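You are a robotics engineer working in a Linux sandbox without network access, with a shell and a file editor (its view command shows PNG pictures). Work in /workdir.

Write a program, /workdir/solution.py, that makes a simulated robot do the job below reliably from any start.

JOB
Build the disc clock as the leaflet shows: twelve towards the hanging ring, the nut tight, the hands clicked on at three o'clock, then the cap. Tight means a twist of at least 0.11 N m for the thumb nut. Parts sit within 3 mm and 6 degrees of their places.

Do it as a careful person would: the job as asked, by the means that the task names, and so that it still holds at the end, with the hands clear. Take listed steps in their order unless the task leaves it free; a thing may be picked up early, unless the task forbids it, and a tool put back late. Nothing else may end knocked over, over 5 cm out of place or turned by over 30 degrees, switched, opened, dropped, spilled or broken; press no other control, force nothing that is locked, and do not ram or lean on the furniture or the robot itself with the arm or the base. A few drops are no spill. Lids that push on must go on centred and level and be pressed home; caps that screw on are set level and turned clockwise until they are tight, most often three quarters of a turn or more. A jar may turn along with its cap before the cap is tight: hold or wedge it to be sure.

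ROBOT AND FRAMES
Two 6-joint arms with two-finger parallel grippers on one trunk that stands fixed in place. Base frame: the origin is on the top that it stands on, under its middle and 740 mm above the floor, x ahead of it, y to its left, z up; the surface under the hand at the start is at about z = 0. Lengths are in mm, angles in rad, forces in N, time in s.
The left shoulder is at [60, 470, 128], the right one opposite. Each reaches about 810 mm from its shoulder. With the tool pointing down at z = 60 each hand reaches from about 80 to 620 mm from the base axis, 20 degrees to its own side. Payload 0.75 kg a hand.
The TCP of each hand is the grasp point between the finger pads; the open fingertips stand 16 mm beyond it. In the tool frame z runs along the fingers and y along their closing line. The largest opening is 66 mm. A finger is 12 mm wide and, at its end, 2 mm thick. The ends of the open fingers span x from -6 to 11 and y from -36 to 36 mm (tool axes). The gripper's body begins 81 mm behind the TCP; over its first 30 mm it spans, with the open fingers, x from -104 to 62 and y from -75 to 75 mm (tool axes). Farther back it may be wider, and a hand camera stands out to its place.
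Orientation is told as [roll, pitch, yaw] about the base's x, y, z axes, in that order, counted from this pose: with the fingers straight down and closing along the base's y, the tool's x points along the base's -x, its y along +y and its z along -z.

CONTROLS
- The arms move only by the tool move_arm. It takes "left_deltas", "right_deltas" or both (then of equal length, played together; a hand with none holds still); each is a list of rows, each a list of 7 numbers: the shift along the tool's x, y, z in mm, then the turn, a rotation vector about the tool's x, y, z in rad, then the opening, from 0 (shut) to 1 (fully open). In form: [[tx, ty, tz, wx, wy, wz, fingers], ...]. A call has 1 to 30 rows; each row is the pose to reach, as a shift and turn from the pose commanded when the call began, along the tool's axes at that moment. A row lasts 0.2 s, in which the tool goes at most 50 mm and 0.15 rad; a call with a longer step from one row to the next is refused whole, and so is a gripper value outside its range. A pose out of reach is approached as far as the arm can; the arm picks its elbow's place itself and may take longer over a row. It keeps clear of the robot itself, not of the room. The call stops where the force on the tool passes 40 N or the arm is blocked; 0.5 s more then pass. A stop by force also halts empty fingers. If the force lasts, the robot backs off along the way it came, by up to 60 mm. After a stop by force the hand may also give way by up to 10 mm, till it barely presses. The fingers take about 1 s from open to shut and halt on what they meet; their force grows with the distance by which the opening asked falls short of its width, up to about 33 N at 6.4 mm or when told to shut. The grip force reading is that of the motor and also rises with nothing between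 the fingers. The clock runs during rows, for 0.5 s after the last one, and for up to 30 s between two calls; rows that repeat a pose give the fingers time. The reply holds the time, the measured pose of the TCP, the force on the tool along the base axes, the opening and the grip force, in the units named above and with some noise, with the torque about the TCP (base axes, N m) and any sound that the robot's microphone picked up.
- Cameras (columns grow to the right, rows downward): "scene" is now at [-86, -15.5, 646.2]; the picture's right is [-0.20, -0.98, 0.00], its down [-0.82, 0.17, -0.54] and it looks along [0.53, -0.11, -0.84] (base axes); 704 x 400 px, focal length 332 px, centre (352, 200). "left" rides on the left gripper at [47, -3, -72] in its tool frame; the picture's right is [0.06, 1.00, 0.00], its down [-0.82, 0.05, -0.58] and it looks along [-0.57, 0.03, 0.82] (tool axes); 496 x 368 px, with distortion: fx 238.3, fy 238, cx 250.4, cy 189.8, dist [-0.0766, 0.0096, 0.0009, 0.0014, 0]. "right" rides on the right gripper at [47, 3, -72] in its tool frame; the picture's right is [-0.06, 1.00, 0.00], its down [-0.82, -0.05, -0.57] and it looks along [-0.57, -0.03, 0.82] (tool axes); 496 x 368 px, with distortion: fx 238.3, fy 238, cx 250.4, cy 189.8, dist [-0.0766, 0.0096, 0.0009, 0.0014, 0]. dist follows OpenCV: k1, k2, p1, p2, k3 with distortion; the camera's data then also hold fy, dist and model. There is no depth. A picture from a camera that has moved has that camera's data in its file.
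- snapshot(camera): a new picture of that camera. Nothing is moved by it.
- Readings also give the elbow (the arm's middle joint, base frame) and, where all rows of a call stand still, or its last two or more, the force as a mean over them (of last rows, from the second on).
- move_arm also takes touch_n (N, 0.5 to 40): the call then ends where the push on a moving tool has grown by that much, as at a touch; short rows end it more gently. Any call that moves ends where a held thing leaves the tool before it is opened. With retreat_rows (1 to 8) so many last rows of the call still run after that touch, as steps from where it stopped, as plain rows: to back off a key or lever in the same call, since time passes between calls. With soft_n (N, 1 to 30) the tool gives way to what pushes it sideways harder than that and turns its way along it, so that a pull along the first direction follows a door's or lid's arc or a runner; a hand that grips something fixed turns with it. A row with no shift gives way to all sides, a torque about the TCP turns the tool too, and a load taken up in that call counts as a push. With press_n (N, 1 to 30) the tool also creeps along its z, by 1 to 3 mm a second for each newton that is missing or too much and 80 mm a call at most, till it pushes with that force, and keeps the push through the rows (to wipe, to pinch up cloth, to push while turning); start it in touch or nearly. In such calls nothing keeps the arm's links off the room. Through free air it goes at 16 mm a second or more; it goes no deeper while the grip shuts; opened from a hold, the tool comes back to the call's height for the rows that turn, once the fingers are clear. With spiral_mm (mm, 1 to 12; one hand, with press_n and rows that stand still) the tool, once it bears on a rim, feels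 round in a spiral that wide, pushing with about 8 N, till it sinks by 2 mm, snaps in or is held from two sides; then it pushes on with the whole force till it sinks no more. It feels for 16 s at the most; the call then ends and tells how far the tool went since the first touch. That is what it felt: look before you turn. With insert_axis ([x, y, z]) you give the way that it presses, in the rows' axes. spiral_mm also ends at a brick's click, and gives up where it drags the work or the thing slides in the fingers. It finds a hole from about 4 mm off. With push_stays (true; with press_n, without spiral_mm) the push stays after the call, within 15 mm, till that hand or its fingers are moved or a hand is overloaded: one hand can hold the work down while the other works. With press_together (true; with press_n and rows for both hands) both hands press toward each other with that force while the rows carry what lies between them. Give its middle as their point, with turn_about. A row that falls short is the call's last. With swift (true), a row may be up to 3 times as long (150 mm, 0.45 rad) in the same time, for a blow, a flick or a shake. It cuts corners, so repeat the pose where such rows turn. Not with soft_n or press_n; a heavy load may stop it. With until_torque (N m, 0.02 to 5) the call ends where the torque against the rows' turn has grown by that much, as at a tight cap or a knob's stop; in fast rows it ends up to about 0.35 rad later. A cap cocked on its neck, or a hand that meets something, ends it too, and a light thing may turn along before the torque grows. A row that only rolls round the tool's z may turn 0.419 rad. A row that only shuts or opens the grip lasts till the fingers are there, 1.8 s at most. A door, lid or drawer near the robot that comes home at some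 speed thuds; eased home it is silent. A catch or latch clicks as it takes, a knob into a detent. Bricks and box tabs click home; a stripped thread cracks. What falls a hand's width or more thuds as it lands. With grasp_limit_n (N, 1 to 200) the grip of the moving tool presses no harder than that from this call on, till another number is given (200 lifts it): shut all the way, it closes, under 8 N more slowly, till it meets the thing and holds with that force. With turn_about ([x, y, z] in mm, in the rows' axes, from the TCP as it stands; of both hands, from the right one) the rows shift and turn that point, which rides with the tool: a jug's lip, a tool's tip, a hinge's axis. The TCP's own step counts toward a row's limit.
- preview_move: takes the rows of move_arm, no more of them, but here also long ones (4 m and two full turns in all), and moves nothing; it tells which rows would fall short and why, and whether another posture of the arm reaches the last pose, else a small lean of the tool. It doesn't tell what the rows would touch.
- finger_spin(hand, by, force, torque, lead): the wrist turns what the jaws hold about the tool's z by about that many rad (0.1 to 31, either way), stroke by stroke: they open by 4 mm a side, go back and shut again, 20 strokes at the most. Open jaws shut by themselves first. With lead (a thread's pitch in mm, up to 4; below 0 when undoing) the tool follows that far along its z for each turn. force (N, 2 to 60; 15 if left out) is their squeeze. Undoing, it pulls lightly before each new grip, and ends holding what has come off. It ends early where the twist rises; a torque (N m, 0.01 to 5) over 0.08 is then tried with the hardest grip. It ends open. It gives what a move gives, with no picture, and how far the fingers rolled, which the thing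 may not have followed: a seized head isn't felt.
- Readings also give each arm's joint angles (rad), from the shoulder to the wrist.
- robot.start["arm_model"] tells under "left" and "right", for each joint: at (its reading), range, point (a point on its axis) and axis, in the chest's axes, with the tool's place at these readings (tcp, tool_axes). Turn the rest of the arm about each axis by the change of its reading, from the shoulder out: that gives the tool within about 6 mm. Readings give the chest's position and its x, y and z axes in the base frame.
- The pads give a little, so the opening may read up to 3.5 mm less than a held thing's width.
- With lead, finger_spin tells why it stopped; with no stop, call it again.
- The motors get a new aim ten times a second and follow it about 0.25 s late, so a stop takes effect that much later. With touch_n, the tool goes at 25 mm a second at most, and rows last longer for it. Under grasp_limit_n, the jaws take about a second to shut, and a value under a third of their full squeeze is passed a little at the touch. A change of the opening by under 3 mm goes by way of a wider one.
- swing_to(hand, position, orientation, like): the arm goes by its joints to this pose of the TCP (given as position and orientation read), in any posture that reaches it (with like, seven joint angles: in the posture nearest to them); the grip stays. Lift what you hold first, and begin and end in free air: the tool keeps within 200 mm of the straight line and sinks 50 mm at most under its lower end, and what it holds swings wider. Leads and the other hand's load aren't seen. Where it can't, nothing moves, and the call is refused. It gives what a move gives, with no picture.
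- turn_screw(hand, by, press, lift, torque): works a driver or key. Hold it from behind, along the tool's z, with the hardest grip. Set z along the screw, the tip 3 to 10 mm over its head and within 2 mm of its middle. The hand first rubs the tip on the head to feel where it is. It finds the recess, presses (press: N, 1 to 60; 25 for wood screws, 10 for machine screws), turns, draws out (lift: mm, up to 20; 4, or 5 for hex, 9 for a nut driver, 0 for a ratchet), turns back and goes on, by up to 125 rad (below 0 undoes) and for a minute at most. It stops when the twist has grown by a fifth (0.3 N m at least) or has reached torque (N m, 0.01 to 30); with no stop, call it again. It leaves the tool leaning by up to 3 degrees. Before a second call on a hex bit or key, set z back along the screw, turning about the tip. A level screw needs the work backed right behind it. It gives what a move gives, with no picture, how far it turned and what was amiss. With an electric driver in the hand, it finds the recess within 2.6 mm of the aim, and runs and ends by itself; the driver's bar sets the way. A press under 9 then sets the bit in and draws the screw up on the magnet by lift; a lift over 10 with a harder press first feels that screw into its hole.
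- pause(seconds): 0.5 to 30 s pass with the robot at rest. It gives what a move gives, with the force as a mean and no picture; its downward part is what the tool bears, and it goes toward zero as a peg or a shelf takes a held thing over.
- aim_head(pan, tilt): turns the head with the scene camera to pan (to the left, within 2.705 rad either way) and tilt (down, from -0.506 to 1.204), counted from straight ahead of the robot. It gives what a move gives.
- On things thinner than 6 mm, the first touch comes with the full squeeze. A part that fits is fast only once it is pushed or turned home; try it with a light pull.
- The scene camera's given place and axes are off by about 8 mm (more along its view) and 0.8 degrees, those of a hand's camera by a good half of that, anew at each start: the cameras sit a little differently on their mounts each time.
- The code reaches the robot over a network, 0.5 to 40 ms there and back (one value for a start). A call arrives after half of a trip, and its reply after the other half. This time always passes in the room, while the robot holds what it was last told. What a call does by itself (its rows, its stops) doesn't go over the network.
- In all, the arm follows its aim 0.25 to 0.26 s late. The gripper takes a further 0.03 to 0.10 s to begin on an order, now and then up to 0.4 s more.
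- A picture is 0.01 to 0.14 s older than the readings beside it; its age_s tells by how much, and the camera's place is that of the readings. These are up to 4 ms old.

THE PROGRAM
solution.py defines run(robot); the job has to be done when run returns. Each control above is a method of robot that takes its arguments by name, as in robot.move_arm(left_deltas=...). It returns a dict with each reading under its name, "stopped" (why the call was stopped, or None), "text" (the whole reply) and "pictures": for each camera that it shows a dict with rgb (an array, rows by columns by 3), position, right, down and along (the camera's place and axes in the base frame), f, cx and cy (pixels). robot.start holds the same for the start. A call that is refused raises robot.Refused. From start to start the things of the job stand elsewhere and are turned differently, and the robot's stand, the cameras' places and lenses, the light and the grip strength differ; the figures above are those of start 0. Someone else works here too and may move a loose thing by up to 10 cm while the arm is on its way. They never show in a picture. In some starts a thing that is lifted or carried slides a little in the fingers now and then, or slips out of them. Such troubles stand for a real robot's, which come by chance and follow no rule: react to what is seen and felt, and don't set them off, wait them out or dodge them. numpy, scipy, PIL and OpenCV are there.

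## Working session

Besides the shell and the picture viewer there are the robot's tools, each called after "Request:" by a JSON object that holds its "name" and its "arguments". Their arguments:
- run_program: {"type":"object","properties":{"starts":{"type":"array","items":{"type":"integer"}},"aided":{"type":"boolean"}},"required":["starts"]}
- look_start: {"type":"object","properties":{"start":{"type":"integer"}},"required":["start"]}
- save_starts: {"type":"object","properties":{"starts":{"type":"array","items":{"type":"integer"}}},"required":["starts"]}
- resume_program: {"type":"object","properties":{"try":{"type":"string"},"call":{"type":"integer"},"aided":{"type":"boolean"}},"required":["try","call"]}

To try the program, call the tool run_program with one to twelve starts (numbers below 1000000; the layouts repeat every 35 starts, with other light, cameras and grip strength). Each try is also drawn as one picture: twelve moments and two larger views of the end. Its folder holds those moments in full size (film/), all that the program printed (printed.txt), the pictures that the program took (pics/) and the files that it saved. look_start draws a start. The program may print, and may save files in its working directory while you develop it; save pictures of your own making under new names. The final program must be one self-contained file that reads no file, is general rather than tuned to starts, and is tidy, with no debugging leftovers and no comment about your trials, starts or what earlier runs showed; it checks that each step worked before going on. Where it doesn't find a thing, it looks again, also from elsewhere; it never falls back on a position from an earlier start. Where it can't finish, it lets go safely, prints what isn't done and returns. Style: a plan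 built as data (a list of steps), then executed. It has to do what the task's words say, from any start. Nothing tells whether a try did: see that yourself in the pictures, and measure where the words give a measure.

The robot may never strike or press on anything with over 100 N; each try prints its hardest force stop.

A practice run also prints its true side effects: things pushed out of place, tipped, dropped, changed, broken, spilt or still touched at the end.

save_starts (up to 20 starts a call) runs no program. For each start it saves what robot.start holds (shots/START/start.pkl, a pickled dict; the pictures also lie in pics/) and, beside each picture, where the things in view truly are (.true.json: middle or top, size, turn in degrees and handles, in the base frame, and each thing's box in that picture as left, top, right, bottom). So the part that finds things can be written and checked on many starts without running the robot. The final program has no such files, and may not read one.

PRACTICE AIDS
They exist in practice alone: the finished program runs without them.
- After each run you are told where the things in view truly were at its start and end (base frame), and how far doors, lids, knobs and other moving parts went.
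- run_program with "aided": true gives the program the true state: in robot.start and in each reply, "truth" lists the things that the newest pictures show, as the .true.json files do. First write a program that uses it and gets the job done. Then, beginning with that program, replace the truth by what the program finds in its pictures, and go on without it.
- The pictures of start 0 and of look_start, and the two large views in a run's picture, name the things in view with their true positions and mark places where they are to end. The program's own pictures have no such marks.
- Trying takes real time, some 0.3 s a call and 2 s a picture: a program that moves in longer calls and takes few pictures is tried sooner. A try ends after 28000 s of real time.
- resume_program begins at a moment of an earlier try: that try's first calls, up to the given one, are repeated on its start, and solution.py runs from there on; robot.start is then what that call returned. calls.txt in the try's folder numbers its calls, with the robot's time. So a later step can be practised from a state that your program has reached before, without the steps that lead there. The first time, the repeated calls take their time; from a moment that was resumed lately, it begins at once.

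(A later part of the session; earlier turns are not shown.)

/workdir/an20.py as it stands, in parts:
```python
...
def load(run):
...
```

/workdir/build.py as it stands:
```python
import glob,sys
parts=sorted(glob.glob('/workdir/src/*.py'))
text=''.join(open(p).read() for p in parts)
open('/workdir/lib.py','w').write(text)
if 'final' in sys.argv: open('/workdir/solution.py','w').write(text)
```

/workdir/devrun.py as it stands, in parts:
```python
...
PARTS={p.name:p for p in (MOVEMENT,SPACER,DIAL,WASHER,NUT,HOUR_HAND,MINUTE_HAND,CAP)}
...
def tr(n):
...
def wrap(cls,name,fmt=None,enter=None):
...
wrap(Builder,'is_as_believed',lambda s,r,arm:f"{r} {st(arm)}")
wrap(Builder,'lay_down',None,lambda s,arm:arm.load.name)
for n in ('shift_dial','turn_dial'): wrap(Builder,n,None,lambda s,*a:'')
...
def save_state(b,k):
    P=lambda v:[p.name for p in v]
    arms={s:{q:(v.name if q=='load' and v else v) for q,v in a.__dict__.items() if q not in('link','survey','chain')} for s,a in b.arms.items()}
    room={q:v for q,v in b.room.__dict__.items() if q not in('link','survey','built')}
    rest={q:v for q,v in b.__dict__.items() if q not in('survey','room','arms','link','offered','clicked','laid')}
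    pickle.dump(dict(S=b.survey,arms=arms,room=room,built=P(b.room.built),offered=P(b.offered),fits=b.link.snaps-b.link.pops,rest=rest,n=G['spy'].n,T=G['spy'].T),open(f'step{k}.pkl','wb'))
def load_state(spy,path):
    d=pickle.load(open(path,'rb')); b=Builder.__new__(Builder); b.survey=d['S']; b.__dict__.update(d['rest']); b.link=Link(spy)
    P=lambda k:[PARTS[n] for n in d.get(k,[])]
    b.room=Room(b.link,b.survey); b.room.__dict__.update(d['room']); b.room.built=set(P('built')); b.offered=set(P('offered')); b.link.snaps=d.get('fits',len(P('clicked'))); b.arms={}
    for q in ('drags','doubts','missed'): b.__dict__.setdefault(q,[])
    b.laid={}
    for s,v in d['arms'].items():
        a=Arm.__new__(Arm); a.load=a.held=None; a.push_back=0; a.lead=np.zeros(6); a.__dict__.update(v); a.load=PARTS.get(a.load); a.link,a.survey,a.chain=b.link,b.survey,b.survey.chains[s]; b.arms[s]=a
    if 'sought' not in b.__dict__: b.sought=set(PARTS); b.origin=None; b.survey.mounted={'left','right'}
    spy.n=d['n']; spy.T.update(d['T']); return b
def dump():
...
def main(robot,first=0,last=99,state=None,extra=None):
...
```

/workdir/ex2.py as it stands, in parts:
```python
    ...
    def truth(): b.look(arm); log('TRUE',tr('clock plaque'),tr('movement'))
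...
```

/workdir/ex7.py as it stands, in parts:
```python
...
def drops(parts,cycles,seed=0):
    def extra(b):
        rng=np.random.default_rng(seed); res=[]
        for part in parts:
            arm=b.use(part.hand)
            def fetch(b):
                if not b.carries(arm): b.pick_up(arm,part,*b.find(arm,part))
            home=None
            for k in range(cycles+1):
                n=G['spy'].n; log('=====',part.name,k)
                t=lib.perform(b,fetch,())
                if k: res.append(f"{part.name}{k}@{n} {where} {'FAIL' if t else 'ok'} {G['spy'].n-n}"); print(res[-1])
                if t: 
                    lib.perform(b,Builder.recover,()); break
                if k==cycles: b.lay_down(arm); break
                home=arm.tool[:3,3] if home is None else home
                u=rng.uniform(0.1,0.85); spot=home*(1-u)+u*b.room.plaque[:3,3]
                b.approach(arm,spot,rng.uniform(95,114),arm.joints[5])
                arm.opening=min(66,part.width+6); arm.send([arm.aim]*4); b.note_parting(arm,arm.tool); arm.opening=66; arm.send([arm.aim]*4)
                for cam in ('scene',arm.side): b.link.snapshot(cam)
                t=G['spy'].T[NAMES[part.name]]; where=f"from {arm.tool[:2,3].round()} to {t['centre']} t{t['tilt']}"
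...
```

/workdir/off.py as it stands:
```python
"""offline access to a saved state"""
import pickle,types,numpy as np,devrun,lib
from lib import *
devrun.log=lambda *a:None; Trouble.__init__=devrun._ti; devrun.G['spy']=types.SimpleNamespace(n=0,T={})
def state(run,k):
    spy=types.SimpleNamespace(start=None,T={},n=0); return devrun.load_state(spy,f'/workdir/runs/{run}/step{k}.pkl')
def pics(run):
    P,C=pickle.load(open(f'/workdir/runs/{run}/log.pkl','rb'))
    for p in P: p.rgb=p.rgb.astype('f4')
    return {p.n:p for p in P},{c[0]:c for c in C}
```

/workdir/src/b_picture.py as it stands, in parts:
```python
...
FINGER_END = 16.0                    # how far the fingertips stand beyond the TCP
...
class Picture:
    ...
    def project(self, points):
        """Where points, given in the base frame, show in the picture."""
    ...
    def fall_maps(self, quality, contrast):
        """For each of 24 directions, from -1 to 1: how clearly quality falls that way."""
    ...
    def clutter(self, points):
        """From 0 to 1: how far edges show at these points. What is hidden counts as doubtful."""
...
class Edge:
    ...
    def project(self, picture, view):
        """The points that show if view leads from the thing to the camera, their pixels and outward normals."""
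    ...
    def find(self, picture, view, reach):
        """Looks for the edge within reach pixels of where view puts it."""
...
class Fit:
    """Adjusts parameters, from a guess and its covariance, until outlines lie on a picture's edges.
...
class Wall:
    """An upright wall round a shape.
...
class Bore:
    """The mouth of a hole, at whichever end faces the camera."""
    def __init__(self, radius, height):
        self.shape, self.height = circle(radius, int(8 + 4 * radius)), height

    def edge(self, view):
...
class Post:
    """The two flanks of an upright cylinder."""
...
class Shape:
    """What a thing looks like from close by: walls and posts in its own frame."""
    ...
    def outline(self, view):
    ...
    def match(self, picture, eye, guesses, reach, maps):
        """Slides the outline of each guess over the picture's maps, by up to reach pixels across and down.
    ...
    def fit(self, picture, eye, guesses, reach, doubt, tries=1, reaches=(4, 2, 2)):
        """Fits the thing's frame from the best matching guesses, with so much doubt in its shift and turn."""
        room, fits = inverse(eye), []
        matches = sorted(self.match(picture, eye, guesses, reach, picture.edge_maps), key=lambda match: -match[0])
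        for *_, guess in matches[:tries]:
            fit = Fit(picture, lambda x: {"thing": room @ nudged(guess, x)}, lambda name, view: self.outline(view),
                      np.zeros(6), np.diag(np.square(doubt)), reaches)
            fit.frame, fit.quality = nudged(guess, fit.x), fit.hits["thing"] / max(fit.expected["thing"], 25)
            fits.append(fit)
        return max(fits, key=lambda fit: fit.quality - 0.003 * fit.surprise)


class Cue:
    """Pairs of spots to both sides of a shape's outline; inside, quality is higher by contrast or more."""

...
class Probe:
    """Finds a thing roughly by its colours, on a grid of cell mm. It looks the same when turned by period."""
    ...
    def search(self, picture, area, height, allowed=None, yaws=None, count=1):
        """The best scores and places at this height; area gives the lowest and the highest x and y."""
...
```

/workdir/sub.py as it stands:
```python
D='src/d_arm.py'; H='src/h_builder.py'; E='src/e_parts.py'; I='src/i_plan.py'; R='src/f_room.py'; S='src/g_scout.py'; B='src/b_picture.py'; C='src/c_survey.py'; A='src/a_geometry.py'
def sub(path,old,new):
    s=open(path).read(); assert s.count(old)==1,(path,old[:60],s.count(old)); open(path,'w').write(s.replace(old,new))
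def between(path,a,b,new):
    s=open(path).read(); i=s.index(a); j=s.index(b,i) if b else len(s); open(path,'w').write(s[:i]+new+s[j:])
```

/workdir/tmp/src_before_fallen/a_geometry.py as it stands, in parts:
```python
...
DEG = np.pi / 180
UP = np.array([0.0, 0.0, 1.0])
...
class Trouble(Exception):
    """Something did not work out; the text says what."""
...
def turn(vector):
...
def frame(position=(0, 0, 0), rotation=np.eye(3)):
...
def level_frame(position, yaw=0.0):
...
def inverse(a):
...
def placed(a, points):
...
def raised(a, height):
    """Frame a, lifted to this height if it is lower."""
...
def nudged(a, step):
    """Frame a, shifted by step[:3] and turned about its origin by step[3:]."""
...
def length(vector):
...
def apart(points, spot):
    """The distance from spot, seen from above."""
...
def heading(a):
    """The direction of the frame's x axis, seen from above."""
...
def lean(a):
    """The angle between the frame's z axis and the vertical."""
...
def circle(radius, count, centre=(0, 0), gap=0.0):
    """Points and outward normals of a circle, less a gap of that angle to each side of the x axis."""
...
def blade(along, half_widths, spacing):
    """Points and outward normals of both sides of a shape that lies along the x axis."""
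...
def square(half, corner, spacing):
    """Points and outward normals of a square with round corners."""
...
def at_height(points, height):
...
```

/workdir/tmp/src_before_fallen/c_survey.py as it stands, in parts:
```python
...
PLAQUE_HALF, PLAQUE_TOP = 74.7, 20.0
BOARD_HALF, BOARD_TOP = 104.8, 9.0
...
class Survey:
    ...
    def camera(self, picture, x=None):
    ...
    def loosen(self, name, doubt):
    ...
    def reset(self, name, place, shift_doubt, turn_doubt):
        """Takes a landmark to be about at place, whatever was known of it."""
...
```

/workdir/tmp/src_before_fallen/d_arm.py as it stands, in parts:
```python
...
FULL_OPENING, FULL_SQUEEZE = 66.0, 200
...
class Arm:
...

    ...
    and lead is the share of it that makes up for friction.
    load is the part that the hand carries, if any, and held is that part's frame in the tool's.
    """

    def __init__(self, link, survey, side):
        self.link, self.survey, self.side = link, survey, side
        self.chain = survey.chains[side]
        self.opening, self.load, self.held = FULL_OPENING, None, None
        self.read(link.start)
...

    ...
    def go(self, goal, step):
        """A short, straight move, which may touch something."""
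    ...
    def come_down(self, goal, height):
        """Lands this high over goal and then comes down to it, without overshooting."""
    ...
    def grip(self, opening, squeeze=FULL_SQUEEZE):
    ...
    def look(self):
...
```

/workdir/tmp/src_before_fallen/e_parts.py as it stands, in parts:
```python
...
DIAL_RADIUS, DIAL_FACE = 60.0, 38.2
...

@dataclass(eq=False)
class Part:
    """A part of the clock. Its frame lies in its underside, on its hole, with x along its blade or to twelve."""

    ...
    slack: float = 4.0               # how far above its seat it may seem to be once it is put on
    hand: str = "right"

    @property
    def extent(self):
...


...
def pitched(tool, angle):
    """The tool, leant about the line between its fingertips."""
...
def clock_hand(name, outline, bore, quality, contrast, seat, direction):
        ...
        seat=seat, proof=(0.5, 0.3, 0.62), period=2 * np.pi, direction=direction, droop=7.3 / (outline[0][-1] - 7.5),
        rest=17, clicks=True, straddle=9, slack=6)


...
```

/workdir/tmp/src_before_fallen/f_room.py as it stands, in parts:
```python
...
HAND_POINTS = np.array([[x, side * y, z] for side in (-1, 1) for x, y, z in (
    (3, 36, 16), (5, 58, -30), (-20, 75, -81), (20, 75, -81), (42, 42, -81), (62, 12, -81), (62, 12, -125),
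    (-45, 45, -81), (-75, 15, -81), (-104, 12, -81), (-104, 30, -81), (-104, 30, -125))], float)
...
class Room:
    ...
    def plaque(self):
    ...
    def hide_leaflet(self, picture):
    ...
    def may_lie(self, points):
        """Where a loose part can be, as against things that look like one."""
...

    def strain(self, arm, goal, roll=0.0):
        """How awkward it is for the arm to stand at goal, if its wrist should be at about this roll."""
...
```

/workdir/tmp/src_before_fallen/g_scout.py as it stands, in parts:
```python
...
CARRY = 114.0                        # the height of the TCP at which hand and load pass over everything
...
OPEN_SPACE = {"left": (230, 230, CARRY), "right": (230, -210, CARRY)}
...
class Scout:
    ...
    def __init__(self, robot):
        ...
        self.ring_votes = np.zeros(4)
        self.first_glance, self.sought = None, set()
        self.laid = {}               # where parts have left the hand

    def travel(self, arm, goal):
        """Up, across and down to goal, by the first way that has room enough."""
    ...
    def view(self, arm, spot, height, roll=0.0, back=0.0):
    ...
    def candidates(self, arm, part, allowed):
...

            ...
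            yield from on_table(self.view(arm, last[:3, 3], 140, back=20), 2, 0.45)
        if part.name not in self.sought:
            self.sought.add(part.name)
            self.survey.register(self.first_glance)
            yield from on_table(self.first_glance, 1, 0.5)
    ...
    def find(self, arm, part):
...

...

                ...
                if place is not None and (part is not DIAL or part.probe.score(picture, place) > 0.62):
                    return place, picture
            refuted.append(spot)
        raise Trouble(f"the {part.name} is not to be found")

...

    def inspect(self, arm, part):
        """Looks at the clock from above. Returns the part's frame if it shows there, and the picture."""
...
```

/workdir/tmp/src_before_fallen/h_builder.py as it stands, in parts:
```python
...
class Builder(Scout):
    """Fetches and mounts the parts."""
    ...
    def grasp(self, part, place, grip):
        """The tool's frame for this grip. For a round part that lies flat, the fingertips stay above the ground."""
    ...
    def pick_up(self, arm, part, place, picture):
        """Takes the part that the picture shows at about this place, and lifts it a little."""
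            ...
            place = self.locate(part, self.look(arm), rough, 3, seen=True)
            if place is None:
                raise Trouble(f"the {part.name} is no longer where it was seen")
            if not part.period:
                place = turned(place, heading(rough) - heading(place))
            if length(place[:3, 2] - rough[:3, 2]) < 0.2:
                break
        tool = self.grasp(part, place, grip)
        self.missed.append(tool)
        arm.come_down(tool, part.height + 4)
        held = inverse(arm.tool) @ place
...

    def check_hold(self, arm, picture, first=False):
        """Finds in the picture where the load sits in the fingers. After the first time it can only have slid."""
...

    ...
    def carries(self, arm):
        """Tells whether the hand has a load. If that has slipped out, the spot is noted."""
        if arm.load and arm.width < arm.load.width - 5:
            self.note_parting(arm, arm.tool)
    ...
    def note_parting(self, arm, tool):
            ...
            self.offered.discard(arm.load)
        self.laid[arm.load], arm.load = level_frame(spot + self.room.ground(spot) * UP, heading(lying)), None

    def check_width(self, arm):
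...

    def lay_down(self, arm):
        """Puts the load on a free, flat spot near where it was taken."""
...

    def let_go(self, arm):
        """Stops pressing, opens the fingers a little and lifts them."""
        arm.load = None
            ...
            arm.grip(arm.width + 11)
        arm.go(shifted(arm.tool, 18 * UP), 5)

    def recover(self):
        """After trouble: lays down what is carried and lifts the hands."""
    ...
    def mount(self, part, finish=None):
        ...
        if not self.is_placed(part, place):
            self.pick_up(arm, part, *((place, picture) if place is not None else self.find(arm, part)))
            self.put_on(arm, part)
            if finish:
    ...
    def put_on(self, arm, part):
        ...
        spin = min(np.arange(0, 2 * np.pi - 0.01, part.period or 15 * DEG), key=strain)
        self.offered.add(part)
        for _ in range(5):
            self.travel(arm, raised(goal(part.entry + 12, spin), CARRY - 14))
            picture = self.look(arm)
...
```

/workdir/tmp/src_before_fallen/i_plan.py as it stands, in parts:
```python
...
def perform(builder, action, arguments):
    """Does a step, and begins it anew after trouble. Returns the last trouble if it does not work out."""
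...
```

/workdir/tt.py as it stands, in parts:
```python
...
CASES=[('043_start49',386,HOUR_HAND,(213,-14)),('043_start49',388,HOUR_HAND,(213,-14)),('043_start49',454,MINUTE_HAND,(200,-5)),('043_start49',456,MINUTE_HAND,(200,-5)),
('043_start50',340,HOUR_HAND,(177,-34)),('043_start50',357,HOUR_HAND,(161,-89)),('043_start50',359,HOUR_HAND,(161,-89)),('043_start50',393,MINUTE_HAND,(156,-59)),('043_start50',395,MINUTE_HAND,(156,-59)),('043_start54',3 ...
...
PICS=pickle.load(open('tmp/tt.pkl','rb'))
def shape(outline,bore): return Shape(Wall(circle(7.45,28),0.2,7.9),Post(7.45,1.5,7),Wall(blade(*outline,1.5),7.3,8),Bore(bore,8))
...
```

```bash
cd /workdir && cat > e2.py <<'EOF'
from sub import *
sub(B,'''        self.shape, self.height = circle(radius, int(8 + 4 * radius)), height
''','''        points, normals = circle(radius, int(8 + 4 * radius))
        self.shape, self.height = (points, -normals), height
''')
sub(B,'''        room, fits = inverse(eye), []
        matches = sorted(self.match(picture, eye, guesses, reach, picture.edge_maps), key=lambda match: -match[0])
        for *_, guess in matches[:tries]:
            fit = Fit(picture, lambda x: {"thing": room @ nudged(guess, x)}, lambda name, view: self.outline(view),
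                      np.zeros(6), np.diag(np.square(doubt)), reaches)
            fit.frame, fit.quality = nudged(guess, fit.x), fit.hits["thing"] / max(fit.expected["thing"], 25)
            fits.append(fit)
        return max(fits, key=lambda fit: fit.quality - 0.003 * fit.surprise)
''','''        matches = sorted(self.match(picture, eye, guesses, reach, picture.edge_maps), key=lambda match: -match[0])
        fits = [self.refine(picture, eye, guess, doubt, reaches) for *_, guess in matches[:tries]]
        return max(fits, key=lambda fit: fit.quality - 0.003 * fit.surprise)

    def refine(self, picture, eye, guess, doubt, reaches):
        room = inverse(eye)
        fit = Fit(picture, lambda x: {"thing": room @ nudged(guess, x)}, lambda name, view: self.outline(view),
                  np.zeros(6), np.diag(np.square(doubt)), reaches)
        fit.frame, fit.quality = nudged(guess, fit.x), fit.hits["thing"] / max(fit.expected["thing"], 25)
        return fit
''')
sub(E,'''@dataclass(eq=False)
class Part:''','''class FallenHand:
    """A hand of the clock that lies in any way. From face up, it is so many quarters turned about its blade."""

    def __init__(self, outline, bore, quality, contrast):
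        self.colour = quality, contrast
        self.hub = Probe([Cue(circle(7.5, 10), 6, (3, 4.5), quality, 0.85 * contrast)], 2.0)
        self.shape = Shape(Wall(circle(7.45, 28), 0.2, 7.9), Post(7.45, 1.5, 7), Wall(blade(*outline, 1.5), 7.3, 8),
                           Bore(bore, 8))
        self.pitches = [(7.3 / (outline[0][-1] - 7.5), -0.05, -0.3), (0.1, -0.15), (0, -0.3), (0.1, -0.15)]

    def fit(self, picture, ground, quarters, yaws):
        """How well it shows with its hub at about this spot of the ground, and its frame."""
        middle = ground + UP * (7.5 if quarters % 2 else 4)
        guesses = [level_frame(middle, yaw) @ frame((0, 0, 0), turn((0, pitch, 0)) @ turn((quarters * np.pi / 2, 0, 0)))
                   @ frame(-4 * UP) for yaw in yaws for pitch in self.pitches[quarters]]
        matches = self.shape.match(picture, picture.camera, guesses, (10, 10), picture.fall_maps(*self.colour))
        score, guess = max(((total / max(count, 60), guess) for total, count, guess in matches), key=lambda m: m[0])
        fit = self.shape.refine(picture, picture.camera, guess, [1, 1, 1, 0.07, 0.07, 0.03], (3, 2, 2))
        return score + fit.merit / 2, fit.frame


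@dataclass(eq=False)
class Part:''')
sub(E,'''    hand: str = "right"
''','''    hand: str = "right"
    fallen: FallenHand = None        # for a part that must be face up and may not be so after a fall
''')
sub(E,"rest=17, clicks=True, straddle=9, slack=6)","rest=17, clicks=True, straddle=9, slack=6, fallen=FallenHand(outline, bore, quality, contrast))")
sub(R,'''    def strain(self, arm, goal, roll=0.0):''','''    def headroom(self, tool):
        """How far the gripper's body stays above the clock, the things on the board and the table."""
        points = placed(tool, HAND_POINTS[HAND_POINTS[:, 2] < -50])
        on_board = np.abs(placed(inverse(self.survey.place("board")), points)[:, :2]).max(1) < BOARD_HALF + 10
        clock = np.interp(apart(points, self.plaque[:3, 3]), [30, 45, 80, 90, 115, 125], [80, 50, 50, 20, 20, 0])
        return (points[:, 2] - np.maximum(clock, 24 * on_board)).min()

    def strain(self, arm, goal, roll=0.0):''')
sub(S,'''        self.first_glance, self.sought = None, set()
        self.laid = {}               # where parts have left the hand
''','''        self.first_glance = None
        self.laid = {}               # where parts have just left the hand
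        self.last_spots = {}         # where parts were last known to be
''')
sub(S,'''        if part.name not in self.sought:
            self.sought.add(part.name)
''','''        if part not in self.last_spots:
''')
sub(S,'''                    return place, picture
            refuted''','''                    self.last_spots[part] = place[:3, 3]
                    return place, picture
            refuted''')
sub(S,'''    def inspect(self, arm, part):''','''    def fallen_ways(self, part, picture, hub, yaws):
        """Score and frame of a fallen hand whose hub shows at about this spot, by its ground and its quarter turns."""
        eye, ways = picture.camera[:3, 3], {}
        for height in (0, BOARD_TOP, PLAQUE_TOP, DIAL_FACE):
            ground = eye + (hub - eye) * (height + 6 - eye[2]) / (hub - eye)[2] - 6 * UP
            if height in self.room.ground(ground + at_height(circle(7, 8)[0], 0)):
                ways.update({(height, k): part.fallen.fit(picture, ground, k, yaws) for k in range(4)})
        return ways

    def spot_fallen(self, arm, part):
        """Looks about where a hand of the clock was last. Returns its rough frame, or None."""
        arm.opening = FULL_OPENING
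        for k, shift in enumerate([np.zeros(3), *at_height(circle(70, 4)[0], 0)]):
            spot = self.last_spots[part] + shift
            picture, found = self.view(arm, spot, 125, roll=(-1) ** k * min(k, 1.5), back=15), [(0.75, None)]
            self.room.hide_leaflet(picture)
            for score, rough in part.fallen.hub.search(picture, (spot[:2] - 70, spot[:2] + 70),
                                                       self.room.ground(spot), self.room.may_lie, count=8):
                if score > 0.3:
                    found += self.fallen_ways(part, picture, rough[:3, 3] + 6 * UP, np.arange(0, 360, 3) * DEG).values()
            place = max(found, key=lambda way: way[0])[1]
            if place is not None:
                return place
        return None

    def study_fallen(self, arm, part, place):
        """Looks across and along the blade, which together tell how a fallen hand lies. Returns its frame."""
        totals = {}
        for sides in ((-90, 90), (0, 180)):
            hub = placed(place, UP * part.height / 2)
            tools = [raised(level_frame(hub, heading(place)) @ grip(45, side, along=-8), 85) for side in sides]
            self.travel(arm, min(tools, key=lambda tool: self.room.strain(arm, tool)))
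            ways = self.fallen_ways(part, self.look(arm), hub, heading(place) + np.arange(-14, 15, 2) * DEG)
            totals = {key: totals.get(key, 0) + score for key, (score, _) in ways.items()}
            score, place = ways.get(max(totals, key=totals.get, default=None), (0, None))
            if score < 0.5:
                raise Trouble(f"the {part.name} is no longer where it was seen")
        self.last_spots[part] = hub
        return place

    def inspect(self, arm, part):''')
between(H,'''        tool = self.grasp(part, place, grip)
        self.missed.append(tool)
        arm.come_down''','    def check_hold(','''        self.seize(arm, part, place, self.grasp(part, place, grip), part.width)
        self.check_hold(arm, arm.look(), first=True)

    def seize(self, arm, part, place, tool, width):
        """Comes down to the tool's frame, shuts the fingers on the part, which is so wide there, and lifts it."""
        self.missed.append(tool)
        arm.come_down(tool, part.height + 4)
        held = inverse(arm.tool) @ place
        held[1, 3] = (inverse(tool) @ place)[1, 3]
        arm.grip(0)
        self.survey.loosen("board", [1, 1, 0.5 * DEG])
        if abs(arm.width + 1 - width) > 3.5:
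            raise Trouble(f"the fingers did not get hold of the {part.name}")
        arm.load, arm.held, arm.span, self.origin, self.missed = part, held, width, place, []
        arm.go(tool @ frame((0, 0, -14)), 4)

''')
sub(H,'''if arm.load and arm.width < arm.load.width - 5:''','''if arm.load and arm.width < arm.span - 5:''')
sub(H,'''        self.laid[arm.load], arm.load = level''','''        self.last_spots[arm.load] = spot
        self.laid[arm.load], arm.load = level''')
sub(D,'''        self.opening, self.load, self.held = FULL_OPENING, None, None''','''        self.opening, self.load, self.held, self.span = FULL_OPENING, None, None, None''')
sub(D,'''    load is the part that the hand carries, if any, and held is that part's frame in the tool's.''','''    load is the part that the hand carries, if any, held is its frame in the tool's and span its width in the fingers.''')
between(H,'    def lay_down(self, arm):','    def let_go(self, arm):','''    def lay_down(self, arm, stance=None):
        """Puts the load on a free, flat spot near where it was taken.

        stance is the tool's frame over such a spot, if the tool is to lean; any heading will then do.
        """
        part, room, home = arm.load, self.room, self.origin[:3, 3]
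        if apart(home, room.plaque[:3, 3]) < PLAQUE_HALF:
            home = np.array(OPEN_SPACE[arm.side])
        picture = self.view(arm, home, CARRY, roll=arm.joints[5])
        self.check_width(arm)
        middle, best = placed(arm.tool @ arm.held, UP * part.height / 2), (np.inf, None)
        if stance is None:
            above = max(arm.tool[2, 3] - middle[2] + part.height / 2, FINGER_END) + 0.5
            stances = [frame(np.r_[arm.tool[:2, 3] - middle[:2], above], arm.tool[:3, :3])]
            hover = part.extent * np.sin(lean(arm.held)) + 8
        else:
            stances, hover = [level_frame((0, 0, 0), yaw * DEG) @ stance for yaw in range(0, 360, 30)], 12
        disc = at_height(np.vstack([circle(radius, 16)[0] for radius in np.linspace(3, part.extent + 12, 6)]), 0)
        for shift in np.vstack([at_height(circle(distance, 12)[0], 0) for distance in (10, 35, 60, 85, 120)]):
            spot = middle * [1, 1, 0] + shift
            ground = room.ground(spot + disc)
            if np.ptp(ground) == 0 and ground[0] <= BOARD_TOP and room.may_lie(spot + disc).all():
                spot = spot + ground[0] * UP
                cost = 200 * picture.clutter(spot + disc) + length(shift) / 20 + 4 * (ground[0] == 0)
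                for tool in (shifted(each, spot) for each in stances):
                    total = cost + room.strain(arm, tool) + 4 * max(0, 15 - room.headroom(tool))
                    best = min(best, (total, tool), key=lambda each: each[0])
        if best[1] is None:
            raise Trouble(f"there is no free spot for the {part.name}")
        self.travel(arm, best[1] @ frame((0, 0, -hover - 8)))
        self.check_width(arm)
        arm.come_down(best[1], hover)
        self.note_parting(arm, best[1])
        self.let_go(arm)

    def fetch(self, arm, part):
        """Finds the part and takes it. A hand of the clock that may have fallen is first brought face up."""
        for _ in range(6 if part.fallen and part in self.last_spots else 0):
            rough = self.spot_fallen(arm, part)
            if rough is None:
                break
            place = self.study_fallen(arm, part, rough)
            if place[2, 2] > 0.7:
                self.laid[part] = place
                break
            self.tip_over(arm, part, place)
        self.pick_up(arm, part, *self.find(arm, part))

    def tip_over(self, arm, part, place):
        """Takes a fallen hand by its hub and lays it down so far turned about its blade that it tips to its next face.

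        From its side it comes face up; from its face, where the hand has room to lean, it comes to its side.
        """
        hub = level_frame(placed(place, UP * part.height / 2), heading(place))
        if lean(place) > 45 * DEG:
            width, sense = part.height, np.sign(hub[:3, 1] @ place[:3, 2])
            moves = [(grip(-1, degrees), sense * 45, 0) for degrees in (0, 180)]
        else:
            width = part.width
            moves = [(pitched(grip(-0.5, 90 * side), slant * DEG), side * (slant + 50), 28 - slant)
                     for side in (-1, 1) for slant in (28, 22, 0)]

        def cost(move):
            return move[2] + self.room.strain(arm, hub @ move[0]) + 4 * max(0, 10 - self.room.headroom(hub @ move[0]))

        hold, degrees, _ = min(moves, key=cost)
        arm.opening = width + 12
        self.travel(arm, hub @ hold @ frame((0, 0, -part.height - 12)))
        self.look(arm)
        self.seize(arm, part, place, hub @ hold, width)
        self.lay_down(arm, frame(9 * UP, turn((degrees * DEG, 0, 0))) @ hold)

''')
sub(H,'''        arm.go(shifted(arm.tool, 18 * UP), 5)

    def recover''','''        arm.go(arm.tool @ frame((0, 0, -18)), 5)

    def recover''')
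sub(H,'''"""Stops pressing, opens the fingers a little and lifts them."""''','''"""Stops pressing, opens the fingers a little and draws them back."""''')
sub(H,'''            self.pick_up(arm, part, *((place, picture) if place is not None else self.find(arm, part)))
''','''            if place is None:
                self.fetch(arm, part)
            else:
                self.pick_up(arm, part, place, picture)
''')
sub(H,'''        self.offered.add(part)
''','''        self.offered.add(part)
        self.last_spots[part] = self.room.plaque[:3, 3]
''')
sub('devrun.py',"'offered','clicked','laid')}","'offered','clicked','laid','last_spots')}")
sub('devrun.py',"    b.laid={}\n","    b.laid={}; b.last_spots={}\n")
sub('devrun.py',"    if 'sought' not in b.__dict__: b.sought=set(PARTS); b.origin=None; b.survey.mounted={'left','right'}\n","")
sub('devrun.py',"wrap(Builder,'lay_down',None,lambda s,arm:arm.load.name)","""wrap(Builder,'lay_down',None,lambda s,arm,*a:arm.load.name)
def fl(f): return 'None' if f is None else f"{placed(f,4*UP)} y{heading(f)/DEG:.0f} t{np.arccos(np.clip(f[2,2],-1,1))/DEG:.0f}"
def _fw(s,r,part,p,hub,yaws):
    o=sorted(r.items(),key=lambda e:-e[1][0])[:4]
    if o and o[0][1][0]>0.6: p.fits.append((np.vstack([e.project(p,inverse(p.camera)@o[0][1][1])[1] for e in part.fallen.shape.outline(inverse(p.camera)@o[0][1][1])]),o[0][1][1],o[0][1][0]))
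    return f"#{p.n} {fl(o[0][1][1]) if o else ''} "+' '.join(f"{k[0]:.0f}/{k[1]}:{v[0]:.2f}" for k,v in o)
wrap(Scout,'fallen_ways',_fw)
wrap(Scout,'study_fallen',lambda s,r,arm,part,*a:f"{fl(r)} {tr(part.name)}")
wrap(Builder,'tip_over',lambda s,r,arm,part,*a:f"headroom {s.room.headroom(arm.tool):.0f} joints {arm.joints}",lambda s,arm,part,*a:'')""")
EOF
python3 e2.py && python3 build.py && awk 'length>120' src/*.py; cat > tt4.py <<'EOF'
from tt import *
for (run,n,part,spot),p in zip(CASES,PICS):
    b=state(run,9); b.survey.reset('plaque',p.plaque,1,1); b.survey.reset('board',p.board,1,1); p.fits=[]
    t=p.truth[part.name]; spot=np.array([*spot,0]); t0=time.time()
    f=part.fallen.hub.search(p,(spot[:2]-70,spot[:2]+70),b.room.ground(spot),b.room.may_lie,count=8)
    print(run,n,part.name,t['centre'],t['yaw'],t['tilt']); allf=[]
    for s,g in f:
        if s>0.3:
            w=sorted(b.fallen_ways(part,p,g[:3,3]+6*UP,np.arange(0,360,3)*DEG).items(),key=lambda e:-e[1][0])
            if w: allf.append((s,w))
    for s,w in sorted(allf,key=lambda e:-e[1][0][1][0])[:2]: print(f'   {s:.2f}',devrun.fl(w[0][1][1]),' '.join(f"{k[0]:.0f}/{k[1]}:{v[0]:.2f}" for k,v in w[:3]))
print(time.time()-t0)
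EOF
python3 tt4.py
```

```text
043_start49 386 hour hand [223.0, -42.0, 4.0] 172.0 180
   0.70 [236.6 -39.4   4.1] y173 t179 0/2:1.11 0/0:1.02 0/1:0.45
   0.43 [265.8  30.7  42.4] y-155 t165 38/2:0.70 38/0:0.62 38/3:0.55
043_start49 388 hour hand [223.0, -42.0, 4.0] 172.0 180
   0.52 [235.8 -39.7   4.3] y173 t178 0/2:1.02 0/0:0.96 0/1:0.66
   0.35 [244.1  15.8  42.1] y-73 t23 38/0:0.52 38/1:0.43 38/2:0.42
043_start49 454 minute hand [229.0, -10.0, 25.0] 123.0 90
   0.74 [211.6   7.   45.8] y-57 t85 38/1:0.90 20/1:0.89 38/3:0.78
   0.56 [248.1 -25.8   8.2] y121 t85 0/3:0.74 20/3:0.71 20/1:0.71
043_start49 456 minute hand [229.0, -10.0, 25.0] 123.0 90
   0.46 [219.    6.9  27.9] y-57 t83 20/1:0.84 20/3:0.67 20/2:0.60
   0.60 [247.1 -23.8   8.5] y125 t84 0/3:0.74 20/3:0.71 0/1:0.71
043_start50 340 hour hand [172.0, -77.0, 7.0] -92.0 7
   0.63 [173.6 -60.7   4.3] y-91 t3 0/0:1.18 0/2:1.13 0/1:0.41
   0.95 [181.2  -0.5  46.4] y94 t83 38/3:0.64 38/1:0.61 38/0:0.51
043_start50 357 hour hand [160.0, -110.0, 19.0] -94.0 17
   0.66 [161.6 -93.8  12.5] y-93 t11 9/0:1.10 9/2:0.96 9/1:0.55
   0.72 [ 160.6 -112.5   16.5] y93 t90 9/3:0.46 9/1:0.44 9/2:0.36
043_start50 359 hour hand [160.0, -110.0, 19.0] -94.0 17
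   0.61 [161.4 -94.5  14.5] y-94 t16 9/0:1.09 9/2:0.91 9/1:0.53
   0.77 [ 160.  -112.8   17.2] y95 t86 9/3:0.41 9/1:0.41 9/2:0.33
043_start50 393 minute hand [175.0, -68.0, 5.0] -176.0 90
   0.86 [152.9 -67.3   7.1] y5 t89 0/1:1.04 0/3:0.71 0/2:0.62
   0.34 [171.  -36.8   7.5] y168 t90 0/1:0.49 0/3:0.37 0/2:0.32
043_start50 395 minute hand [175.0, -68.0, 5.0] -176.0 90
   0.90 [152.9 -66.6   6.5] y3 t101 0/1:0.96 0/2:0.75 0/0:0.67
   0.34 [201.4 -45.5   7.4] y168 t90 0/1:0.48 0/3:0.44 0/2:0.34
043_start54 324 hour hand [210.0, -78.0, 12.0] -29.0 84
   0.42 [203.3 -72.9   7.5] y-27 t90 0/1:0.89 0/3:0.49 0/0:0.33
   0.40 [197.4 -86.5  16.1] y-180 t95 9/1:0.58 9/3:0.40 9/2:0.25
043_start54 326 hour hand [210.0, -78.0, 12.0] -29.0 84
   0.45 [203.5 -72.6   6.9] y-25 t100 0/1:0.78 0/3:0.58 0/0:0.33
   0.37 [168.2 -36.1  26.3] y22 t100 20/1:0.56 20/3:0.33 20/0:0.31
10.156994104385376
```

```bash
cd /workdir && cat > e3.py <<'EOF'
from sub import *
sub(S,"if height in self.room.ground(ground + at_height(circle(7, 8)[0], 0)):","if self.room.may_lie(ground) and height in self.room.ground(ground + at_height(circle(7, 8)[0], 0)):")
sub(S,"[(0.75, None)]","[(0.72, None)]")
sub('ex7.py',"b.pick_up(arm,part,*b.find(arm,part))","b.fetch(arm,part)")
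sub('ex7.py',"""                    lib.perform(b,Builder.recover,()); break""","""                    print(t); lib.perform(b,Builder.recover,()); break""")
EOF
python3 e3.py && python3 build.py && awk 'length>120' src/*.py; cat > solution.py <<'EOF'
import sys; sys.path.insert(0,'/workdir')
import devrun,lib,ex7
def run(robot): devrun.main(robot,9,8,'043_start50',ex7.drops([lib.HOUR_HAND,lib.MINUTE_HAND],3,1))
EOF
```

```text
(no output)
```

Request:
{"name": "resume_program", "arguments": {"try": "043_start50", "call": 165, "aided": true}}

```text
start 50: the program ran to its end; ended at 2036 s after 716 calls; force stops 0; side effects: none; picture: runs/046_start50/film.png
truly, at the start (base frame, mm): clock plaque middle [205.0, 45.0, 10.0], turned -19.0 degrees; rubber spacer middle [199.0, -339.0, 5.0], turned -46.0 degrees; painted dial middle [167.0, 244.0, 35.0], turned -61.0 degrees; brass washer middle [273.0, -260.0, 18.0], turned -90.0 degrees; clock movement middle [379.0, -268.0, 31.0], turned 140.0 degrees; thumb nut middle [210.0, -245.0, 14.0], turned 14.0 degrees; hour hand middle [138.0, -194.0, 21.0], turned -90.0 degrees; minute hand middle [147.0, -125.0, 21.0], turned -90.0 degrees; centre cap middle [191.0, -164.0, 15.0], turned -166.0 degrees; clock leaflet middle [437.0, 56.0, 133.0], turned -88.0 degrees; clock parts board middle [198.0, -185.0, 12.0], turned -90.0 degrees; dial rest middle [167.0, 244.0, 18.0], turned -86.0 degrees
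truly, at the end (base frame, mm): clock plaque middle [206.0, 49.0, 10.0], turned -17.0 degrees; rubber spacer middle [203.0, 41.0, 34.0], turned 11.0 degrees; painted dial middle [203.0, 41.0, 43.0], turned -12.0 degrees; brass washer middle [276.0, -242.0, 18.0], turned -91.0 degrees; clock movement middle [203.0, 40.0, 43.0], turned -107.0 degrees; thumb nut middle [213.0, -226.0, 14.0], turned 13.0 degrees; hour hand middle [245.0, -191.0, 13.0], turned -82.0 degrees; minute hand middle [156.0, -183.0, 14.0], turned 22.0 degrees; centre cap middle [205.0, -142.0, 15.0], turned -169.0 degrees; clock parts board middle [202.0, -166.0, 12.0], turned -91.0 degrees; dial rest middle [165.0, 243.0, 18.0], turned -86.0 degrees; clock leaflet middle [437.0, 56.0, 133.0], turned -88.0 degrees
hour hand1@183 from [172. -73.] to [160.0, -45.0, 4.0] t180 ok 73
hour hand2@261 from [ 152. -130.] to [138.0, -119.0, 15.0] t90 ok 76
hour hand3@342 from [ 160. -103.] to [147.0, -101.0, 13.0] t180 ok 141
minute hand1@553 from [195. -29.] to [187.0, -51.0, 19.0] t90 ok 72
minute hand2@630 from [188. -80.] to [172.0, -97.0, 11.0] t8 ok 19
minute hand3@654 from [194. -42.] to [168.0, -50.0, 4.0] t180 ok 216
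OK end@165 [] snaps 1 pops 0
['279:the right arm was stopped (row 8 (row 8: joint 4 at its end (1 is at the shoulder); short by 3.0 mm and 0.017 rad))', '281:the right arm was stopped (row 11 (row 11: joint 6 at its end (1 is at the shoulder); short by 3.0 mm and 0.035 rad))', '358:the fingers did not get hold of the hour hand', '377:the fingers did not get hold of the hour hand', '396:the fingers did not get hold of the hour hand', '405:there is no way for the right hand to [174. -90.  43.]', '503:the minute hand is no longer where it was seen', '825:the minute hand is no longer where it was seen'] real 2897 cpu 328
```

```bash
cd /workdir && grep -vE "sight_landmarks|^ *[0-9]+ +(fit|search|land|push|fallen_ways) " runs/046_start50/log.txt | cut -c1-190 | awk '$1>=183 && $1<=345' | sed -E 's/ +/ /g'
```

```text
 183 ===== hour hand 1
 184 travel right [167.1 -90.2 125. ] J5 0.07 err [ 0.2 -0.9 0.8] clr [ 85. 271. 99. 967.] w66.0
 186 travel right [162.7 -59.5 85. ] J5 0.76 err [ 1.3 1.4 -0.4] clr [ 76. 264. 99. 927.] w66.0
 188 travel right [174.2 -61.2 85. ] J5 -0.85 err [ 1. 1.3 -0.1] clr [ 61. 255. 99. 926.] w66.0
 189 study_fallen [169.1 -54.8 4. ] y127 t178 <[168.7 -56.6 0. ] y127 t180>
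 189 tip_over > 
 191 travel right [153.4 -66.5 33.9] J5 -1.70 err [-0.5 0.5 1.1] clr [ 47. 224. 99. 950.] w27.0
 199 come_down err [1.7 2.3 0.9] tip [168.7 -54. 3. ] F0.7 T-0.02 w26.8
 200 grip 0 tip [168.6 -53.8 3.4] F0.2 T-0.02 w13.6
 201 go err [1.2 0.3 1.9] part [-39.7 -98.2 21.4] F-1.6 T0.01 w13.6
 201 lay_down > hour hand
 202 travel right [169.2 -54.9 114. ] J5 -1.68 err [ 1.1 0.6 -0.9] clr [ 43. 253. 99. 931.] w13.6
 205 travel right [ 167.4 -136.2 43.3] J5 2.42 err [-0.8 0.7 -0. ] clr [ 82. 161. 99. 929.] w13.6
 209 come_down err [-0.3 3.1 4.5] part [ -12.8 -170.7 25.8] F0.8 T0.01 w13.6
 210 grip 24.6 tip [ 194.6 -132.8 24.7] F-0.3 T0.01 w24.6
 211 go err [0.4 0.9 1.3] tip [ 181.2 -132.1 37.5] F-2.2 T0.05 w24.6
 211 tip_over headroom 53 joints [ 1.7 0.3 2.1 -1.1 1.1 2.4]
 212 travel right [ 184.6 -150. 125. ] J5 0.07 err [-0.8 0.3 1.9] clr [ 132. 221. 99. 1013.] w66.0
 214 travel right [ 185. -135.2 85. ] J5 1.18 err [ 0.1 -0.9 -1.6] clr [142. 181. 99. 984.] w66.0
 216 travel right [ 194.6 -142.4 85. ] J5 -0.46 err [ 1.5 0.6 -0.5] clr [129. 205. 99. 986.] w66.0
 217 study_fallen [ 193.4 -134.5 16.5] y-88 t89 <[ 192.5 -135.5 6. ] y-88 t90>
 217 tip_over > 
 218 travel right [ 193.3 -131.5 51.5] J5 -0.34 err [-0.4 -0.1 -0.4] clr [134. 221. 99. 964.] w19.6
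 224 come_down err [ 0.3 -0.7 -0.4] tip [ 193.6 -132.2 15.1] F-0.8 T0.03 w19.6
 225 grip 0 tip [ 193.6 -132. 15.3] F-0.4 T0.01 w7.6
 226 go err [-0.1 -0.1 1.7] part [ -13.3 -171.9 32.5] F-1.9 T0.00 w7.6
 226 lay_down > hour hand
 227 travel right [ 189.4 -134.6 114. ] J5 -0.43 err [0.2 0.4 2.1] clr [123. 211. 99. 995.] w7.6
 230 travel right [ 252.2 -193.7 42.7] J5 2.38 err [-0.5 0.1 -2.2] clr [253. 180. 37. 955.] w7.6
 235 come_down err [-0.4 -0.9 0.6] part [ 31.6 -219.8 16. ] F-1.1 T0.03 w7.6
 236 grip 18.6 tip [ 230. -181.8 17.7] F-0.6 T0.01 w18.6
 237 go err [-0.5 0.3 0.4] tip [ 240.5 -187.9 30.9] F-1.8 T-0.03 w18.6
 237 tip_over headroom 44 joints [0.6 0.3 2. 0.6 1.3 2.4]
 239 travel right [ 226.8 -193.8 125. ] J5 0.07 err [ 0.8 -1.1 2.3] clr [ 195. 200. 99. 1030.] w66.0
 241 travel right [ 247.4 -186. 85. ] J5 -1.47 err [-0.1 -0.2 0.1] clr [ 177. 165. 93. 1000.] w66.0
 243 travel right [ 234.8 -186.2 85. ] J5 0.28 err [-1.3 -0.4 -2.9] clr [ 195. 206. 73. 1004.] w66.0
 244 study_fallen [ 240.4 -181.4 12.8] y54 t1 <[ 239.5 -183.7 9. ] y54 t0>
 245 travel right [ 240.4 -181.4 100. ] J5 0.07 err [0.6 0.8 1.3] clr [ 197. 219. 85. 1006.] w66.0
 246 locate hour hand [ 240.5 -181.3 8.7] y54.2 t0.1 <[ 239.5 -183.7 9. ] y54 t0> probe 1.00
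 246 pick_up > hour hand
 247 travel right [ 242.2 -178.9 47.2] J5 0.14 err [-0.1 0.5 0.2] clr [199. 221. 60. 981.] w29.8
 248 locate hour hand [ 240.5 -181.3 8.6] y54.4 t0.4 <[ 239.5 -183.7 9. ] y54 t0> probe 1.00
 253 come_down err [ 0.2 -0.3 0.5] tip [ 242.4 -179.2 11.6] F-0.5 T-0.01 w29.8
 254 grip 0 tip [ 241.9 -178.3 11.7] F-0.2 T-0.01 w13.8
 255 go err [1.9 1.2 1.7] part [ 39.9 -218. 23.8] F-1.6 T-0.01 w13.8
 256 check_hold > was [ 2.8 -0. 19. ] y-179.2 t0.5 truth-in-tool [ 5.7 -0.6 18.8] <[ 241.3 -182.6 24. ] y53 t0>
 256 check_hold [ 2.9 -0.1 18.9] y-178.8 t0.6 w13.8
 257 travel right [ 152.4 -129.9 113. ] J5 0.07 err [-0.1 -0.4 -0. ] clr [ 97. 230. 99. 999.] w13.8
 261 ===== hour hand 2
 262 travel right [ 147.8 -147.4 125. ] J5 0.07 err [ 0.4 -0.3 1.5] clr [ 108. 211. 99. 1022.] w65.6
 264 travel right [ 140.2 -133.3 85. ] J5 -1.30 err [ 1.1 -0.7 -1.5] clr [ 58. 169. 99. 992.] w65.6
 266 travel right [ 129.6 -137.6 85. ] J5 0.27 err [-0.1 -0.5 0.4] clr [ 85. 212. 99. 1000.] w65.6
 267 study_fallen [ 133.3 -129.9 16.4] y64 t87 <[ 132.3 -132.3 5. ] y67 t90>
 267 tip_over > 
 268 travel right [ 134.6 -127.2 51.4] J5 0.31 err [0.4 1.8 0.4] clr [ 78. 223. 99. 972.] w19.8
 273 come_down err [0.7 0.2 5.7] tip [ 135.3 -127. 21. ] F-0.6 T-0.05 w19.8
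 274 grip 0 tip [ 134.7 -126.5 21.2] F-0.0 T-0.03 w7.2
 275 go err [-0.1 -1.1 1.8] part [ -66.1 -171.4 26.3] F-2.1 T0.04 w7.2
 275 lay_down > hour hand
 276 travel right [ 136.9 -131.7 114. ] J5 0.32 err [-0.5 -1.2 0.7] clr [ 85. 215. 99. 1007.] w7.2
 279 !! right hand out of reach, approached as far as the arm can: row 8 (row 8: joint 4 at its end (1 is at the shoulder); short by 3.0 mm and 0.017 rad)
 279 TROUBLE the right arm was stopped (row 8 (row 8: joint 4 at its end (1 is at the shoulder); short by 3.0 mm and 0.017 rad))
 279 lay_down > hour hand
 281 !! right hand out of reach, approached as far as the arm can: row 11 (row 11: joint 6 at its end (1 is at the shoulder); short by 3.0 mm and 0.035 rad)
 281 TROUBLE the right arm was stopped (row 11 (row 11: joint 6 at its end (1 is at the shoulder); short by 3.0 mm and 0.035 rad))
 281 lay_down > hour hand
 283 travel right [ 136.9 -131.7 114. ] J5 2.58 err [-1.6 -3.5 -2. ] clr [ 102. 184. 99. 1007.] w7.2
 285 travel right [ 50.8 -220. 71.7] J5 2.83 err [ 0.9 -1.7 -1.7] clr [ 137. 81. 99. 1075.] w7.2
 290 come_down err [0.9 2.1 3.2] part [-156.2 -254. 7.6] F-0.2 T-0.01 w7.2
 291 grip 18.2 tip [ 51.5 -217.7 12.5] F-1.1 T0.03 w18.4
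 292 go err [ 0.2 -0.5 3.3] tip [ 51.8 -218.4 33.8] F-2.1 T-0.01 w18.4
 294 travel right [ 46.3 -233.2 125. ] J5 0.08 err [-0.4 0. 4.2] clr [ 104. 114. 99. 1117.] w66.0
 296 travel right [ 42.9 -216.1 85. ] J5 1.32 err [ 0.2 -0.4 -2. ] clr [ 115. 77. 99. 1075.] w66.0
 298 travel right [ 53.4 -221.1 85. ] J5 -0.30 err [-0.9 -0.9 -1.6] clr [ 92. 112. 99. 1081.] w66.0
 299 study_fallen [ 49.7 -213.3 7.5] y-67 t91 <[ 49.3 -215.7 -4. ] y-67 t90>
 299 tip_over > 
 300 travel right [ 48.5 -210.5 42.5] J5 -0.29 err [-1. -0.6 -1.2] clr [ 81. 123. 99. 1044.] w19.6
 307 come_down err [ 0.8 -0.3 0.6] tip [ 49.4 -210.9 7.1] F-0.9 T-0.03 w19.6
 308 grip 0 tip [ 49.5 -210.6 7.3] F-0.3 T0.06 w7.6
 309 go err [1.1 0.4 2.7] part [-155.7 -252.1 23.5] F-2.4 T0.03 w7.6
 309 lay_down > hour hand
 310 travel right [ 46. -214.8 114. ] J5 -0.19 err [ 0.9 -0.2 2.5] clr [ 88. 126. 99. 1094.] w7.6
 312 travel right [ -9.8 -279.5 33.7] J5 0.97 err [ 2.3 0.2 -0.7] clr [ 221. 35. 99. 1036.] w7.6
 317 come_down err [-1. 1.7 -0.6] part [-200.3 -297.9 5.2] F-1.3 T-0.06 w7.6
 318 grip 18.6 tip [ 2.4 -255. 8.7] F0.2 T-0.01 w18.2
 319 go err [-2. 1. 2.3] tip [ -6.1 -265. 23.7] F-2.5 T0.05 w18.6
 319 tip_over headroom 39 joints [ 2.7 -0.2 2.8 -1.1 0.9 1. ]
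 320 travel right [ 7.3 -275.8 125. ] J5 0.07 err [-1.1 0.1 1.7] clr [ 140. 79. 99. 1145.] w66.0
 322 travel right [ 0.1 -271. 85. ] J5 0.67 err [-0.6 -1.1 -1.5] clr [ 135. 57. 99. 1117.] w66.0
 324 travel right [ 10.8 -266.8 85. ] J5 -0.84 err [-1. -0.4 0.4] clr [ 163. 41. 99. 1118.] w66.0
 325 study_fallen [ 1.2 -263.1 3.8] y-15 t15 <[ 1.1 -266. 0. ] y-16 t0>
 326 travel right [ 0.2 -262.8 100. ] J5 0.07 err [ 0.6 0.4 -0.7] clr [ 126. 94. 99. 1118.] w66.0
 327 locate hour hand [ 2.4 -263.4 -0. ] y-16.3 t0.1 <[ 1.1 -266. 0. ] y-16 t0> probe 0.93
 327 pick_up > hour hand
 328 travel right [ -0.5 -262.5 38.5] J5 -0.93 err [ 0.4 -0.7 0.7] clr [ 158. 43. 99. 1081.] w30.0
 329 locate hour hand [ 1.7 -263.7 0.4] y-16.2 t0.6 <[ 1.1 -266. 0. ] y-16 t0> probe 0.81
 334 come_down err [-0.1 -0.2 -0.8] tip [ -1.3 -263.1 2.1] F-1.5 T-0.01 w30.0
 335 grip 0 tip [ -1.6 -262.9 2.5] F-0.2 T0.02 w13.8
 336 go err [0.2 1.4 2.1] part [-200.6 -300.5 17.3] F-2.6 T0.08 w13.8
 337 check_hold > was [ 3.1 -0. 17.7] y0.2 t0.6 truth-in-tool [ 2.7 1.8 18. ] <[ 1.1 -263.8 17. ] y-17 t1>
 337 check_hold [ 3. -0. 17.6] y0.1 t0.9 w13.8
 338 travel right [ 160.4 -103.1 103. ] J5 -0.93 err [-0.7 0.4 0.4] clr [ 54. 208. 99. 972.] w13.8
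 342 ===== hour hand 3
 343 travel right [ 157.7 -119.4 125. ] J5 0.07 err [ 0. -0.2 1.3] clr [ 93. 242. 99. 994.] w66.0
 345 travel right [ 155.5 -112.6 85. ] J5 0.29 err [-0.8 0.4 -0.2] clr [ 87. 240. 99. 974.] w66.0
```

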